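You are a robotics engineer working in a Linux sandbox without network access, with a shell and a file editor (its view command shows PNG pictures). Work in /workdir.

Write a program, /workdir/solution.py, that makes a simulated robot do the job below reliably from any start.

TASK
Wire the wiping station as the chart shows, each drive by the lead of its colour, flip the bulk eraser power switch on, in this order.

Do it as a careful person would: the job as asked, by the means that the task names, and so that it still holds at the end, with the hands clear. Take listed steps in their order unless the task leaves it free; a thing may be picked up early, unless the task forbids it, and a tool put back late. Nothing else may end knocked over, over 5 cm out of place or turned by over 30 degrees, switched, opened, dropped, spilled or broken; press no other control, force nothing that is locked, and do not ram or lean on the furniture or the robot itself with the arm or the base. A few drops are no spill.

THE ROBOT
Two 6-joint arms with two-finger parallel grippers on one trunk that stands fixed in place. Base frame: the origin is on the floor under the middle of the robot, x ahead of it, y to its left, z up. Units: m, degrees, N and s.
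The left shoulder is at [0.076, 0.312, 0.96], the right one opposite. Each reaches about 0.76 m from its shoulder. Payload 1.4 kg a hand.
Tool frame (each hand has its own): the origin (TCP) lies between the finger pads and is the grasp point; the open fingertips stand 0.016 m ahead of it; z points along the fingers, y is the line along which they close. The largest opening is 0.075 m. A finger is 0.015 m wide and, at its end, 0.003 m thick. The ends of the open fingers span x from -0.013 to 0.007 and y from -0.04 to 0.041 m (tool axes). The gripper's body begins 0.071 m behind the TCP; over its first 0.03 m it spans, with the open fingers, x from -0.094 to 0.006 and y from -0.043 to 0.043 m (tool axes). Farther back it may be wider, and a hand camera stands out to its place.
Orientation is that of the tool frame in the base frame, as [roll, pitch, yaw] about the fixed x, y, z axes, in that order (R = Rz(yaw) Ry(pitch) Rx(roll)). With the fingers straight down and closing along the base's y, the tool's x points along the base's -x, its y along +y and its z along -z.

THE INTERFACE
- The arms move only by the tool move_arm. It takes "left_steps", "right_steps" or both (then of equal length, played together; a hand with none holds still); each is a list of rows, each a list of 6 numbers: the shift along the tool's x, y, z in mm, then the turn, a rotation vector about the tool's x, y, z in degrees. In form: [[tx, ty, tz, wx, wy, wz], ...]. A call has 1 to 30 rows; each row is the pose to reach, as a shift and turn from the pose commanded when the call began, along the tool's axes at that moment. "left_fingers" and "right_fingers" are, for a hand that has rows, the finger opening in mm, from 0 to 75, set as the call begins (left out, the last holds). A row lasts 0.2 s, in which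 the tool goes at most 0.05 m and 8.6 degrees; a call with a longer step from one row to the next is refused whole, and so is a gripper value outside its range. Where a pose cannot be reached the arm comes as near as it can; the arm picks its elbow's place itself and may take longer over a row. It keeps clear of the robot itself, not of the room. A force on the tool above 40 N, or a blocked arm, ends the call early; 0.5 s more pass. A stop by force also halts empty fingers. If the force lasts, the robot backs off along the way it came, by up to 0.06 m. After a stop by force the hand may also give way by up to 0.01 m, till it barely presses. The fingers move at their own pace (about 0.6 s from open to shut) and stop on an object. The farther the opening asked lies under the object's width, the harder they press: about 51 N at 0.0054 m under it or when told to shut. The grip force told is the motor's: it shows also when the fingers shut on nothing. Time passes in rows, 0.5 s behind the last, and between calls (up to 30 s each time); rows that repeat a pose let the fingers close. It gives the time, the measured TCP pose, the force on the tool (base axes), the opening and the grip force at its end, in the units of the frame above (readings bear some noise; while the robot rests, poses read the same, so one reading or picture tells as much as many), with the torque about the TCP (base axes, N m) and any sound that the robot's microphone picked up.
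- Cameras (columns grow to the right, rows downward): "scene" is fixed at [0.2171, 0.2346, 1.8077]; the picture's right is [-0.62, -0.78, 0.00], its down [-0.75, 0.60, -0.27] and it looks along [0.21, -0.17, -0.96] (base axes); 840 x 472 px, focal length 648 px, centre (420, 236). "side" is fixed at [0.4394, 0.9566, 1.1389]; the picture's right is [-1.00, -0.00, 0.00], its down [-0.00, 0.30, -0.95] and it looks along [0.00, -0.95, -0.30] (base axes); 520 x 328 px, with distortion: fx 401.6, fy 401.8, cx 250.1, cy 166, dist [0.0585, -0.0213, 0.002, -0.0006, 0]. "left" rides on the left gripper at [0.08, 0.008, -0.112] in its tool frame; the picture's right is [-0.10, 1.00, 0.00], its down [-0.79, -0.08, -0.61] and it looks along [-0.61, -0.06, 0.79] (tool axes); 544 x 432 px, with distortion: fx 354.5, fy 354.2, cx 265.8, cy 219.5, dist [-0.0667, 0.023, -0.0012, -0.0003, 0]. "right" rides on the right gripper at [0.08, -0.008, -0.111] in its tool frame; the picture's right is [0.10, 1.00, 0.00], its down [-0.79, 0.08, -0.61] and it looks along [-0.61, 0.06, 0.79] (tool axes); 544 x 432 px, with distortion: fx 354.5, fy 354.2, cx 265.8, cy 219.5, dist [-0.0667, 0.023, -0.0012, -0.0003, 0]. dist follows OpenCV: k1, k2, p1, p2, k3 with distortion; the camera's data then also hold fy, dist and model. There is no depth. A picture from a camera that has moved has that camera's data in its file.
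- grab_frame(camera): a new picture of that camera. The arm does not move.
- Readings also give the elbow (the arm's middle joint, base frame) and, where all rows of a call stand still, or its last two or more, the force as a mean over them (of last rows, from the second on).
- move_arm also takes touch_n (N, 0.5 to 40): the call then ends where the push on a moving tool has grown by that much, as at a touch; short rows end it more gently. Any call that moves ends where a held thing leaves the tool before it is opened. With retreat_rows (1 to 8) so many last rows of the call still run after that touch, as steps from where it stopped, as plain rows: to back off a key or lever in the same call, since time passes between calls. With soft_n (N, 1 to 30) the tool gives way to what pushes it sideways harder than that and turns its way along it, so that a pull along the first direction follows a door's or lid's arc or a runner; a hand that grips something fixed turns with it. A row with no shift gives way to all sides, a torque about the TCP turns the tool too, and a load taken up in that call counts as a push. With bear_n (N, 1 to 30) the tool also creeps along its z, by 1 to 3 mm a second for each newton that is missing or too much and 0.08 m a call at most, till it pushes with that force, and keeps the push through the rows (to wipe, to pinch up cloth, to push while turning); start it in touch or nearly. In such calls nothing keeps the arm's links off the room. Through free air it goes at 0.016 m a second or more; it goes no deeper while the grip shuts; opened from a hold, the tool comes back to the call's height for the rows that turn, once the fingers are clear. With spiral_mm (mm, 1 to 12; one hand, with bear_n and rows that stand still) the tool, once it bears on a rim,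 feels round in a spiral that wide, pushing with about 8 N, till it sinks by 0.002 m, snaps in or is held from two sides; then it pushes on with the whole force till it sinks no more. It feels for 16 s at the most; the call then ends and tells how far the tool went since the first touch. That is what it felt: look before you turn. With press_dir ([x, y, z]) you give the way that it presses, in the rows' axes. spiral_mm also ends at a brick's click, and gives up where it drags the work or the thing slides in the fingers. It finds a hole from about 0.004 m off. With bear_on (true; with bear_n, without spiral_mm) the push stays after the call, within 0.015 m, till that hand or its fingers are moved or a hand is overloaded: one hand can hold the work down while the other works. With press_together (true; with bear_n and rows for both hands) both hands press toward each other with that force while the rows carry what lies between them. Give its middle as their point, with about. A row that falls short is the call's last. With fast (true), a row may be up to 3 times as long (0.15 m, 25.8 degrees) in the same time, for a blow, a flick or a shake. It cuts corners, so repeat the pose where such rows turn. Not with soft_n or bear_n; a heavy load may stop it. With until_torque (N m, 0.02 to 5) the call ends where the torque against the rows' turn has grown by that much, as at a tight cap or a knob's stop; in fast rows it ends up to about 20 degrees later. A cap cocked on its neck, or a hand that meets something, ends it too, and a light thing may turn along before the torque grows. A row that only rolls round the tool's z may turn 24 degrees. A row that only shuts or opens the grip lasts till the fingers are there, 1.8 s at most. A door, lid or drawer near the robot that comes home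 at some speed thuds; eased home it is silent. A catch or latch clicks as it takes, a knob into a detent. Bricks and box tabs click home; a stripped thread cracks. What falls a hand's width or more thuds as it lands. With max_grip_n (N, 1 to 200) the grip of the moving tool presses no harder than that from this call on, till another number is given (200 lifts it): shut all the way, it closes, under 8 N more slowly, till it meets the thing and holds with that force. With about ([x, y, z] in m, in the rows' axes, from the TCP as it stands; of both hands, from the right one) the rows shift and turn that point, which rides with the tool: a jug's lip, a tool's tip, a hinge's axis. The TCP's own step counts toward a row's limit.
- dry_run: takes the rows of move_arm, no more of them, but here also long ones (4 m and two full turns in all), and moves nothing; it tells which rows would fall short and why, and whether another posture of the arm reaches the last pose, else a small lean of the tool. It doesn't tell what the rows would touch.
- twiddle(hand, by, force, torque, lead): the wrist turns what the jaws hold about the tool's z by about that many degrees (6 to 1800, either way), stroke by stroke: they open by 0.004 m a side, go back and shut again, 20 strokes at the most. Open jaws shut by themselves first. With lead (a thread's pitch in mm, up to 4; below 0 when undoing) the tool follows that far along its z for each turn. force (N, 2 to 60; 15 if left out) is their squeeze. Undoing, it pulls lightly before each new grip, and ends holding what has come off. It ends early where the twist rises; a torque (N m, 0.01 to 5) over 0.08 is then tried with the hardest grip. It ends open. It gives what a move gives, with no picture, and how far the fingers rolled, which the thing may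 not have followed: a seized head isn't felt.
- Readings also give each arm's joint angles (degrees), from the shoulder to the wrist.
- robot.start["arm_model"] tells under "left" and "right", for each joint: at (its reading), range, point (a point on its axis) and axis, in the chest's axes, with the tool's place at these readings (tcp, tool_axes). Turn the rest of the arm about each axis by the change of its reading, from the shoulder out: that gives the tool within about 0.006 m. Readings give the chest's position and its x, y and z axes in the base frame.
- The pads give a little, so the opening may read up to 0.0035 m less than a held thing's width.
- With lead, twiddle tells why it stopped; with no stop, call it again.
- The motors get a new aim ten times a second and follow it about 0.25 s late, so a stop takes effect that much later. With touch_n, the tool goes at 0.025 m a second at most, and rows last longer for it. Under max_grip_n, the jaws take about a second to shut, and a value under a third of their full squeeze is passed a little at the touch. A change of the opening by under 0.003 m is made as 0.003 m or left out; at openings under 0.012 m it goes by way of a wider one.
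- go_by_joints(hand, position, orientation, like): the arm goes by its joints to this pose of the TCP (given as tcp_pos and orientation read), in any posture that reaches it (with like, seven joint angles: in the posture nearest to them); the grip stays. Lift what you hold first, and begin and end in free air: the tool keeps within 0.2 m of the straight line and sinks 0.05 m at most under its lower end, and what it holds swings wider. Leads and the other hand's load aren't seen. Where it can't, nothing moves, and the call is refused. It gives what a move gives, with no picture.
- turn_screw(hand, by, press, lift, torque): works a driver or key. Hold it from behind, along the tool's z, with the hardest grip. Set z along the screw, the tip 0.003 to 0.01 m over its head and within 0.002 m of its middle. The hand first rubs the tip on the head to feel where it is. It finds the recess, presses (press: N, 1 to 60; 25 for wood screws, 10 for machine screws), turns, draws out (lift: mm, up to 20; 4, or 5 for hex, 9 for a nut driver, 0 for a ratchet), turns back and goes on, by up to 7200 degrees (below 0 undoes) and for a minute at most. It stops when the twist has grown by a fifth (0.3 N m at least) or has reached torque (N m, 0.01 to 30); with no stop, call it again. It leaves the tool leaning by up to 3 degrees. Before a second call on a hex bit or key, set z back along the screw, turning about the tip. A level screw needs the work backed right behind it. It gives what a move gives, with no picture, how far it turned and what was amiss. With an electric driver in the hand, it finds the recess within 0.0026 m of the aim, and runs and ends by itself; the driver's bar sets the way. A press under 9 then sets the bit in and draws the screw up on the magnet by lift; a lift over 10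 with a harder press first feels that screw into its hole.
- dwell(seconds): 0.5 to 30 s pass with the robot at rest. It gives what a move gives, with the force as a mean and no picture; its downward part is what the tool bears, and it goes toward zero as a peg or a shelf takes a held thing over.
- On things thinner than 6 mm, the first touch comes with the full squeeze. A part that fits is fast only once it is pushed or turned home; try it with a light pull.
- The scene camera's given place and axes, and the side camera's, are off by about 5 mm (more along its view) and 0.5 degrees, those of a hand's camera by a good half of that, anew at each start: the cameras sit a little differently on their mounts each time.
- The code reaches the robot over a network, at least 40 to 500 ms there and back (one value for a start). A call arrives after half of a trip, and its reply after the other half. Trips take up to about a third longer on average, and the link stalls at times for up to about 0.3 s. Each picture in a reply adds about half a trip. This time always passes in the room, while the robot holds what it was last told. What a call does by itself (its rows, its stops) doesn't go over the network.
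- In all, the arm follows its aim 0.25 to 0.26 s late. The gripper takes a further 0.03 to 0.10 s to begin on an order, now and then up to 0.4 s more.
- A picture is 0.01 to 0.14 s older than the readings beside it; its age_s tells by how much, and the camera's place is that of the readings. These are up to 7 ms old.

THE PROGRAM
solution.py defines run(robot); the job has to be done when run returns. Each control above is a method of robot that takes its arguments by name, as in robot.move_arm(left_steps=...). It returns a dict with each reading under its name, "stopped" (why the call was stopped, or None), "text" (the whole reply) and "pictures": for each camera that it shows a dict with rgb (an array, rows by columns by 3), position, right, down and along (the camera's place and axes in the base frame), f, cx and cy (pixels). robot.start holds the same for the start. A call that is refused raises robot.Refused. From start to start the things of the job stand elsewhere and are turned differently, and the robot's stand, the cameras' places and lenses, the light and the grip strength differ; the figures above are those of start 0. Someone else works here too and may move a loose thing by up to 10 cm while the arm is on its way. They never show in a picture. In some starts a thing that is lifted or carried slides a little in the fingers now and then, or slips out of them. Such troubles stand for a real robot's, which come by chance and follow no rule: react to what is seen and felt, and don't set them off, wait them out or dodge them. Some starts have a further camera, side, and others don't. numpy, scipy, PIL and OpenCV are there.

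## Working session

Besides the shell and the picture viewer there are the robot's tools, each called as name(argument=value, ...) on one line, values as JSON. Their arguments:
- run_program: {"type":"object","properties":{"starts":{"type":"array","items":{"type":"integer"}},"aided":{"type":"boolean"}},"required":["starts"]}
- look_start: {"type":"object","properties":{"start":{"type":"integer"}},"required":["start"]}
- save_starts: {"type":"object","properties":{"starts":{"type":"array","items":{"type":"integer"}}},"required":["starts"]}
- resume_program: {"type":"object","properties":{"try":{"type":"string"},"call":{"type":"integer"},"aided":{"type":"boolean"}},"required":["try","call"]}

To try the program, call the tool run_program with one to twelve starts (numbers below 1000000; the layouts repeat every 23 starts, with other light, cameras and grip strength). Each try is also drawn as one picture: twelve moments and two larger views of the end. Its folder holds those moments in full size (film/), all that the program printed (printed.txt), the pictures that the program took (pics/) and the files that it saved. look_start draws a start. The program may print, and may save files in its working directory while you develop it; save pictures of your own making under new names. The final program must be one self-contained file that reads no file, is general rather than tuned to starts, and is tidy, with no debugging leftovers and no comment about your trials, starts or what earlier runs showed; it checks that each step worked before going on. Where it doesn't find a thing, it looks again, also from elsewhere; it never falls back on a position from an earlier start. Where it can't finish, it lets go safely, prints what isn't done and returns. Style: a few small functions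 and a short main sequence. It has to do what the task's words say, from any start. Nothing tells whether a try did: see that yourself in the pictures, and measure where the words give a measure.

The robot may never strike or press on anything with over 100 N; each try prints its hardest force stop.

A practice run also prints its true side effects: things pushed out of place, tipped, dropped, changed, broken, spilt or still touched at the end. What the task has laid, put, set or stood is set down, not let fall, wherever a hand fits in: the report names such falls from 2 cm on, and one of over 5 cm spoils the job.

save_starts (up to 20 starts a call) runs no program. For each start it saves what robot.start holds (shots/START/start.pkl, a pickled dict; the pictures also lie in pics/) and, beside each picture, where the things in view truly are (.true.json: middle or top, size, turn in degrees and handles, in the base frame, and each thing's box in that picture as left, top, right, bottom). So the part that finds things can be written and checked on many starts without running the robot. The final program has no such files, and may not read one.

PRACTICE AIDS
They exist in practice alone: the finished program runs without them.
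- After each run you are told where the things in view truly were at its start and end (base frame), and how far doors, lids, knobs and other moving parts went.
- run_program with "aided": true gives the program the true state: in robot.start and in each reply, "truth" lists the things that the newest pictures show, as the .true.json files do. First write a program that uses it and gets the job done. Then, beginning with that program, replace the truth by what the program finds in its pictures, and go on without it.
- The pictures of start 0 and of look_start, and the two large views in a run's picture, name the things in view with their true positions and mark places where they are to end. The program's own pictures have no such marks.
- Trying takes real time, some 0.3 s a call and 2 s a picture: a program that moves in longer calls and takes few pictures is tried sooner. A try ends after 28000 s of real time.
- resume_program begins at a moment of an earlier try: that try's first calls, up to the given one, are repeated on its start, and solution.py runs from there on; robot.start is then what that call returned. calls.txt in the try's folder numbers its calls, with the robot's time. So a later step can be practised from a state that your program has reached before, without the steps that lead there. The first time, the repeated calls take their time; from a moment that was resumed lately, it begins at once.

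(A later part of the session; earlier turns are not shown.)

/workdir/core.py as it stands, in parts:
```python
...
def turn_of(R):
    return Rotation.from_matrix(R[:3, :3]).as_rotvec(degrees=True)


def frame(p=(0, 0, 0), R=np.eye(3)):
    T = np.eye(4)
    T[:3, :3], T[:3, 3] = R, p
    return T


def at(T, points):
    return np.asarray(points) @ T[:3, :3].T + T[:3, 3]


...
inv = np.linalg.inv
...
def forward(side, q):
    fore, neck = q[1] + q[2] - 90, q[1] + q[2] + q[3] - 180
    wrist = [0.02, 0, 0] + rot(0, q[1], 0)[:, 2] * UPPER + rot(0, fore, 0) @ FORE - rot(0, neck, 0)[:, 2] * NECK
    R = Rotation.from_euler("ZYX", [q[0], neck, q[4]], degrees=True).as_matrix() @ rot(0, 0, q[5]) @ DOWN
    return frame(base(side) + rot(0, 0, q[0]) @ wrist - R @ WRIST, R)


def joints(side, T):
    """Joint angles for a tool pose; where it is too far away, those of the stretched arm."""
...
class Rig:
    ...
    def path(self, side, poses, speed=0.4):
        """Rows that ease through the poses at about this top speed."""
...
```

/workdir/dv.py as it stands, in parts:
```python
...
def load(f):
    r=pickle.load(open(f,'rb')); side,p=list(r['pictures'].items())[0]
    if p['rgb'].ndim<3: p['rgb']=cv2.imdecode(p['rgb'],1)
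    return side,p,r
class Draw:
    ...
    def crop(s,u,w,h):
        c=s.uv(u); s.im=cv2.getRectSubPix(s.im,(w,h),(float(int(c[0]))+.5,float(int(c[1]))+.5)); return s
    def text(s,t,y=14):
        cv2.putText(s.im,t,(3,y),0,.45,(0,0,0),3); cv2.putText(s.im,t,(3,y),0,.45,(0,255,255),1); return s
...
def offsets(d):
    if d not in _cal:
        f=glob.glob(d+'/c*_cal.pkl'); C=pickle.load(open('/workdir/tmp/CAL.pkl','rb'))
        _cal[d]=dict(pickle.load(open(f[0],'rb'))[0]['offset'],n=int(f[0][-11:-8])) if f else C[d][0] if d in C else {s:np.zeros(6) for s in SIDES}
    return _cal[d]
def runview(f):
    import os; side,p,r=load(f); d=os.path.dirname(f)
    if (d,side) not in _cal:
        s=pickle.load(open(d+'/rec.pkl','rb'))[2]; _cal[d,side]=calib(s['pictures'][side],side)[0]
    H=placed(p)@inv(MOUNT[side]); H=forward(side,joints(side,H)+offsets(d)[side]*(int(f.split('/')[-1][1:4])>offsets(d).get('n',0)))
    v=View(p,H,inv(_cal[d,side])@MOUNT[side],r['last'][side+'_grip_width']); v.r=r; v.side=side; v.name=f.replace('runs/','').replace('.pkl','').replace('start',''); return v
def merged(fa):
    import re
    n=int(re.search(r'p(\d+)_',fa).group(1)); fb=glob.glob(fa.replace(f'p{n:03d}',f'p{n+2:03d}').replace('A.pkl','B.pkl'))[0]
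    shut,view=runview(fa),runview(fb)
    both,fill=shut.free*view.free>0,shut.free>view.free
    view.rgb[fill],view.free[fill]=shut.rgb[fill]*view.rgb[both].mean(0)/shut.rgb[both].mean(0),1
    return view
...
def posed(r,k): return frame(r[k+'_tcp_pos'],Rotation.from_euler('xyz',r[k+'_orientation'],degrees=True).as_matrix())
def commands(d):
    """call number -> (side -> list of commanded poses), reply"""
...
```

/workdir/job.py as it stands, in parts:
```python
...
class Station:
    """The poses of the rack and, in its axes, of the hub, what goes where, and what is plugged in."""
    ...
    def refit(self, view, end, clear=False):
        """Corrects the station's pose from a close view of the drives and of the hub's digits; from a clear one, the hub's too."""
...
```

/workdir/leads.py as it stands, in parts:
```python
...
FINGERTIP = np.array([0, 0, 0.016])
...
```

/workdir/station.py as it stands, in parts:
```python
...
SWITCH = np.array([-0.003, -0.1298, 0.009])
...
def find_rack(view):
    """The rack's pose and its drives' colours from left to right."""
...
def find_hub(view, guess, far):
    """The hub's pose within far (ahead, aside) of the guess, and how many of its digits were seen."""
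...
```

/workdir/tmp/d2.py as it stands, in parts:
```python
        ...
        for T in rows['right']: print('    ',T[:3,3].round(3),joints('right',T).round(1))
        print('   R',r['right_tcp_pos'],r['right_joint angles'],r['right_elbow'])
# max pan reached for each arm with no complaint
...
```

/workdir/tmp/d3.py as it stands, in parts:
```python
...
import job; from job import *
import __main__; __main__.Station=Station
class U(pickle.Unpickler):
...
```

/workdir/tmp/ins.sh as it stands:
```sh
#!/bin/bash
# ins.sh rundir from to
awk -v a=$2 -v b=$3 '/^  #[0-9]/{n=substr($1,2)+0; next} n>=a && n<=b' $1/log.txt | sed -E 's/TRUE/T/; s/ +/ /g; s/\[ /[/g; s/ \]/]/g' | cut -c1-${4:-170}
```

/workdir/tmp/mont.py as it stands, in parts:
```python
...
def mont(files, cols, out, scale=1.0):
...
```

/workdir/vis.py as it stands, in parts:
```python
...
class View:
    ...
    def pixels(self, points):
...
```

View /workdir/tmp/a.png

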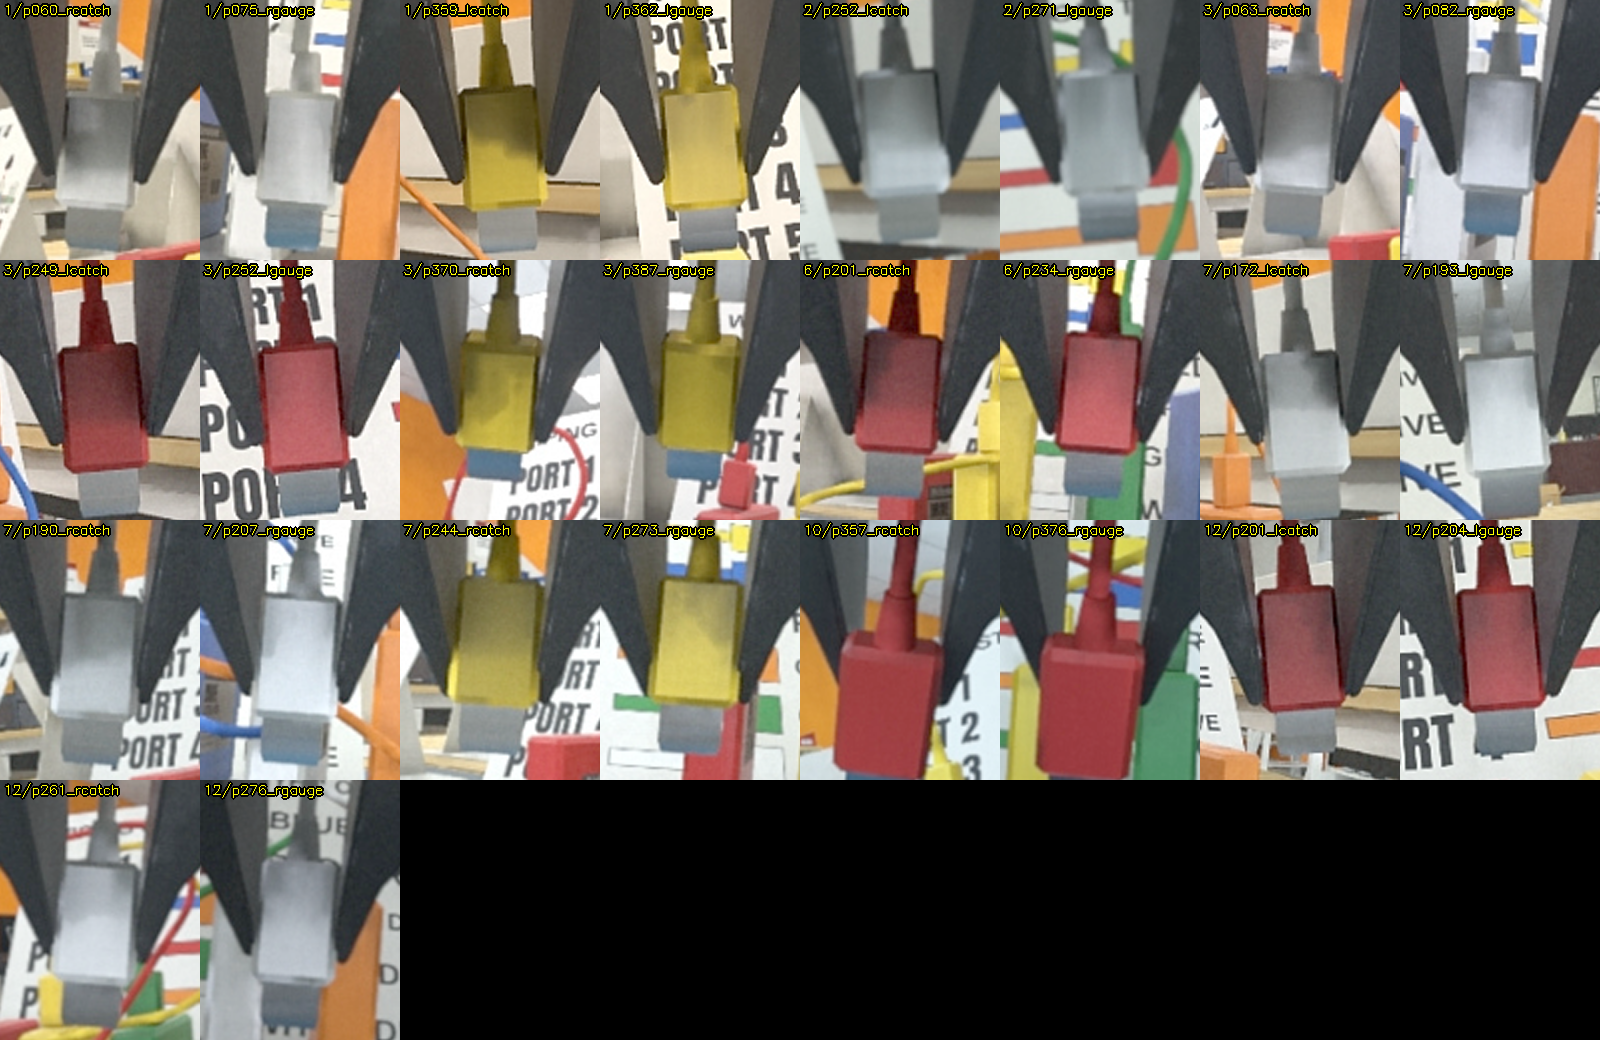

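```bash
cd /workdir && for a in "4 268 283" "1 84 94" "15 92 108" "1 160 175" "4 396 405" "2 288 308" "2 364 398"; do set -- $a; echo == $a; bash tmp/ins.sh runs/025_start$1 $2 $3 200 | sed -E 's/ q [0-9.]+ \[[^]]*\] \[[^]]*\]//; s/ n[0-9] \[[^]]*\]//'; done
```

```text
== 4 268 283
 white hub 269_rdraw_back miss [-1.9 -1.3 -2.3] [0.3 0.3 -0.3] T [0.472, -0.041, 0.787] y-2 t5
SEAT 18 
 white hub 271_rseat miss [-2.1 -0.1 -4.3] [0.6 -2.4 -0.4] T [0.472, -0.041, 0.787] y-2 t4
SEAT 22 
 white hub 273_rseat miss [-1.9 -1.3 -2.2] [-0.2 -1.4 0.] T [0.472, -0.041, 0.787] y-2 t4
SEAT 25 
 white hub 275_rseat miss [-2.5 0. -6.2] [1.4 -2. -0.7] T [0.471, -0.041, 0.785] y-3 t4
SEAT 27 
 white hub 277_rseat miss [-2.4 -1.3 -4.5] [0.9 -0.7 -0.6] T [0.472, -0.041, 0.784] y-3 t5
SEAT 28 
 white hub 279_rseat miss [-2. -1. -6.2] [0.9 -1.3 -0.8] T [0.471, -0.041, 0.783] y-3 t4
PULL 7 [-0.0075 -0.0051 0.0014] 
PULL 11 [-0.006 -0.0035 0.0004] 
== 1 84 94
SEAT 18 
 white hub 085_rseat miss [-3. -0. -6.6] [0.1 -1. 0.9] T [0.464, -0.029, 0.784] y11 t9
SEAT 22 
 white hub 087_rseat miss [-3.2 -0.2 -6.8] [0.2 -0.8 0.8] T [0.465, -0.029, 0.784] y11 t8
SEAT 25 
 white hub 089_rseat miss [-2.4 -0.3 -8.9] [0.5 -0.5 0.8] T [0.465, -0.029, 0.782] y11 t5
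SEAT 27 snap
CHECK done 93 155.7
== 15 92 108
 white hub 093_rland miss [6.8 0.8 0.] [0.3 -0.4 0.1] T [0.475, -0.044, 0.79] y5 t4
 white hub 095_rdraw_back miss [0.2 -0.9 -2.3] [0.6 -1. -1.] T [0.467, -0.046, 0.787] y4 t4
SEAT 18 
 white hub 097_rseat miss [-0.8 -1.2 -3.8] [0.2 -1.5 -0.3] T [0.467, -0.046, 0.785] y4 t3
SEAT 22 
 white hub 099_rseat miss [-0.5 -1.2 -4.2] [0.3 -0.9 -0.3] T [0.467, -0.046, 0.785] y4 t4
SEAT 25 
 white hub 101_rseat miss [-0.2 -1.2 -4.7] [-0.5 -0.6 -0.3] T [0.467, -0.046, 0.785] y4 t4
SEAT 27 
 white hub 103_rseat miss [-0.7 -1.1 -4.9] [1. -1.5 -0.2] T [0.467, -0.046, 0.784] y4 t3
SEAT 28 
 white hub 105_rseat miss [-0.8 -1.1 -5.3] [1. -1. -0.4] T [0.467, -0.046, 0.784] y4 t4
PULL 7 [-0.0052 -0.0029 0.0016] 
PULL 11 [-0.0053 -0.0029 0.0003] 
== 1 160 175
 blue hub 162_rdraw_back miss [-4.5 0.2 -2.9] [-0. -0.2 -0.1] T [0.435, 0.121, 0.787] y13 t6
SEAT 18 
 blue hub 164_rseat miss [-4.7 0.2 -3.1] [0.7 -1.5 -0.2] T [0.435, 0.12, 0.787] y13 t8
SEAT 22 
 blue hub 166_rseat miss [-4.7 -0. -3.1] [1.1 -0.7 -0.] T [0.435, 0.12, 0.787] y13 t7
SEAT 25 
 blue hub 168_rseat miss [-4.8 -0. -3.3] [1.5 -0.7 -0.] T [0.435, 0.12, 0.787] y13 t8
SEAT 27 
 blue hub 170_rseat miss [-6.3 0. -3.5] [1.5 -0.4 -0.] T [0.434, 0.12, 0.787] y13 t10
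SEAT 28 
 blue hub 172_rseat miss [-18.1 -0.1 -13.] [-0.6 1. 1.1] T [0.429, 0.121, 0.788] y17 t65
PULL 7 [0.0047 -0.0004 0.0191] 
 blue hub 175_rgauge miss [-36.3 4.6 30.7] [0.3 -0.8 1.] T [0.41, 0.121, 0.833] y17 t67
== 4 396 405
SEAT 22 
 blue hub 397_lseat miss [-6.4 1.1 -5.4] [-1.3 -1.7 1.2] T [0.458, 0.103, 0.785] y-3 t3
SEAT 25 snap
CHECK done 401 753.3
== 2 288 308
 white hub 289_rland miss [11.4 -2.4 -0.3] [-0.2 0.3 -0.] T [0.49, -0.038, 0.79] y2 t5
 shift [-1.5 0. 0.2] level -0.2
 white hub 291_rland miss [4.8 -1.1 0.3] [-0.3 -0. 0.3] T [0.486, -0.037, 0.79] y2 t5
 white hub 293_rdraw_back miss [-2.2 -0.5 -4.5] [0.3 -1. -0.3] T [0.478, -0.038, 0.787] y1 t5
SEAT 18 
 white hub 295_rseat miss [-3.5 0. -4.3] [0.1 -1.9 -0.1] T [0.477, -0.038, 0.787] y2 t4
SEAT 22 
 white hub 297_rseat miss [-2.3 -0.1 -4.7] [0.6 -1.4 0.2] T [0.478, -0.038, 0.787] y2 t4
SEAT 25 
 white hub 299_rseat miss [-3.5 0.2 -4.9] [0.5 -1.5 0.] T [0.478, -0.038, 0.787] y2 t4
HIGHER [0.0007 0.0005 0.0081]
SEAT 27 
 white hub 304_rseat miss [-3.2 -1.5 -6.6] [0.7 -1.3 0.1] T [0.477, -0.038, 0.785] y1 t3
EVENT 305 seat stopped in row 8 (right hand): the force on the tool passed its limit at 40 N (the readings are from after the stop); the commanded pose is now the measured one snap
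SEAT 28 snap
CHECK done 309 677.3
== 2 364 398
 blue drive 365_lland miss [4.9 0.1 -1.3] [0.5 0.6 0.1] T [0.585, 0.033, 0.864] y-5 t4
 blue drive 367_ldraw_back miss [4.9 0.3 -2.] [-0.3 -0.8 0.6] T [0.584, 0.034, 0.863] y-5 t3
SEAT 18 
 blue drive 369_lseat miss [4.8 -0. -4.3] [0.5 1. -0.7] T [0.584, 0.033, 0.861] y-6 t4
SEAT 22 
 blue drive 371_lseat miss [4.7 -0.1 -4.4] [-0.5 0.1 -0.9] T [0.584, 0.033, 0.861] y-6 t3
SEAT 25 
 blue drive 373_lseat miss [4.7 -0.1 -4.8] [-0.3 0.9 -0.8] T [0.584, 0.033, 0.861] y-6 t4
SEAT 27 
 blue drive 375_lseat miss [4.8 -0.1 -5.] [-0.5 0.2 -0.6] T [0.584, 0.033, 0.86] y-6 t4
SEAT 28 
 blue drive 377_lseat miss [4.6 -0.1 -6.9] [-0.9 0.4 -0.5] T [0.584, 0.033, 0.859] y-6 t4
PULL 7 [-0.0022 -0.0003 0.0023] 
PULL 11 [-0.0002 -0.0001 0.0002] 
 blue hub 385_rgauge miss [-39. 4.7 43.8] [0.4 -0.7 1.2] T [0.437, 0.119, 0.834] y1 t2
 blue hub 387_rgauge miss [8.1 -4.5 24.3] [0.5 -0.1 -0.7] T [0.484, 0.11, 0.814] y-1 t2
 held -0.5000000000000022 0.0159
 blue hub 389_rland miss [10. 1.5 -0.6] [-0.1 -0.1 0.5] T [0.485, 0.116, 0.79] y0 t3
 shift [-4.3 -0. 0.4] level -0.2
 blue hub 391_rland miss [4.7 -0.4 0.1] [-0.3 -0.2 0.4] T [0.484, 0.114, 0.79] y0 t3
 blue hub 393_rdraw_back miss [-2. 0.5 -3.9] [0.2 -1.3 -0.2] T [0.477, 0.115, 0.787] y0 t2
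SEAT 18 
 blue hub 395_rseat miss [-2.6 0.2 -5.8] [-0. -0.7 0.4] T [0.477, 0.115, 0.785] y0 t2
SEAT 22 snap
CHECK done 399 859.0
```

```bash
cd /workdir && cat > tmp/d9.py <<'E'
import sys,re; sys.path.insert(0,'/workdir')
from dv import *
import job; from job import *
class U(pickle.Unpickler):
    def find_class(s,m,n): return getattr(job,n) if n in('Pinch','Station') else super().find_class(m,n)
def station(d,n):
    f=[f for f in sorted(glob.glob(d+'/c*.pkl')) if int(f.split('/c')[-1][:3])<=n][-1]
    a,rest=U(open(f,'rb')).load(); st=Station(); st.__dict__.update(rest[0]); return st
if __name__=='__main__':
  ims=[]
  for k in (4,6,7,11,14):
    d=f'runs/025_start{k}'; C=commands(d); off=offsets(d)['right']
    fs=[f for f in sorted(glob.glob(d+'/p*switch_on*.pkl'))]
    st=station(d,999); st0=station(d,30)
    for f in fs[:4]:
        if 'A.pkl' in f: continue
        n=int(f.split('/p')[-1][:3])
        v=merged(fs[fs.index(f)-1]) if 'B.pkl' in f else runview(f)
        if 'B.pkl' in f:
            rack,order,q=find_rack(v); hub,dg=find_hub(v,rack@frame([-0.105,0,-0.0755]),(.04,.07))
            print('   end: rack moved',((rack-st0.rack)[:3,3]*1e3).round(1),'hub rel moved',((inv(rack)@hub-st0.hub)[:3,3]*1e3).round(1),turn_of(inv(st0.hub)@inv(rack)@hub).round(1),'est err',((inv(rack)@hub-station(d,999).hub)[:3,3]*1e3).round(1),dg); continue
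        st.refit(v,'hub'); H=st.rack@st.hub
        tip=lambda T:((at(inv(H)@T,FINGERTIP)-SWITCH*[1,1,0])*1e3).round(1)
        print(k,n,st.dbg,'tip',tip(v.hand),'before',tip(forward('right',joints('right',posed(C[n-2][1],'right'))+off)) if 'right_tcp_pos' in C[n-2][1] else '')
        ims.append(Draw(v,2,.7).crop(v.pixels(at(H,SWITCH)),340,340).text(v.name[4:]).im)
  mont(ims,5,'tmp/a.png',1)
E
python3 tmp/d9.py
```

```text
4 403 0.66 [593.3  42.7 842.9] [0.  0.5 5.5] n2 [-1.7  0.1 -0.9] tip [-43.6   1.5  30.6] before 
4 406 0.65 [589.3  45.6 840.8] [-0.2  0.5  5.6] n2 [-0.7 -1.1 -0.1] tip [ 5.7  4.2 32.6] before [-20.3  -3.   14.8]
   end: rack moved [-5.3  1.6 -2.9] hub rel moved [-19.9  -5.6   0. ] [0.  0.  1.9] est err [-1.   2.3  0.1] 6
6 460 0.62 [581.6  62.1 842.9] [ 0.5 -0.3  8.1] n3 [0.1 0.2 1.3] tip [-44.1   2.2  34.3] before 
6 463 0.62 [578.7  65.3 842.2] [0.  0.6 8.7] n2 [ 1.7 -1.  -0.1] tip [ 2.5  2.1 24.4] before [-21.1  -0.6  13.1]
   end: rack moved [-1.   0.5 -1. ] hub rel moved [-1.5 -0.  -0. ] [-0.  -0.   1.6] est err [ 2.  -0.3 -0.2] 6
7 436 0.71 [548.2  23.7 844.8] [-0.3  0.4 -2.1] n3 [-0.6  0.7 -0.4] tip [-44.7   3.3  30.3] before 
7 439 0.66 [544.4  27.4 843.4] [-0.3  0.4 -1.6] n2 [-0.4  0.9  0.1] tip [ 4.9  0.5 28.5] before [-20.1  -5.4  15.1]
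   end: rack moved [-1.3  3.6 -1.3] hub rel moved [-5.2 -1.6 -0. ] [-0.  -0.  -0.4] est err [-1.5 -0.1  1. ] 6
11 417 0.71 [560.1  32.6 845.2] [-0.8  0.8  3.2] n3 [-0.1  0.2 -2.6] tip [-40.1   1.8  29.1] before 
11 420 0.67 [559.6  37.6 843.6] [-1.4  1.5  4.2] n0 [0. 0. 0.] tip [-1.7 -3.6 18.5] before [-25.5  -3.3   7.8]
   end: rack moved [-0.6  2.1  0.2] hub rel moved [ 1.  -0.3  0. ] [-0.   0.   2.1] est err [ 2.9 -0.1  0.2] 6
14 407 0.51 [581.7  57.3 843.1] [0.3 0.1 8. ] n3 [ 0.2 -0.4  0.2] tip [-44.7   4.6  30. ] before 
14 410 0.62 [578.4  60.1 841.2] [-0.1 -0.4  8.8] n2 [-0.4  0.5  1.4] tip [ 3.3 -0.8 30.4] before [-20.7  -4.1  15.7]
   end: rack moved [-3.1  1.7 -2.2] hub rel moved [-2.1  1.  -0. ] [-0.  -0.  -0.4] est err [-0.7  0.4 -0.2] 6
```

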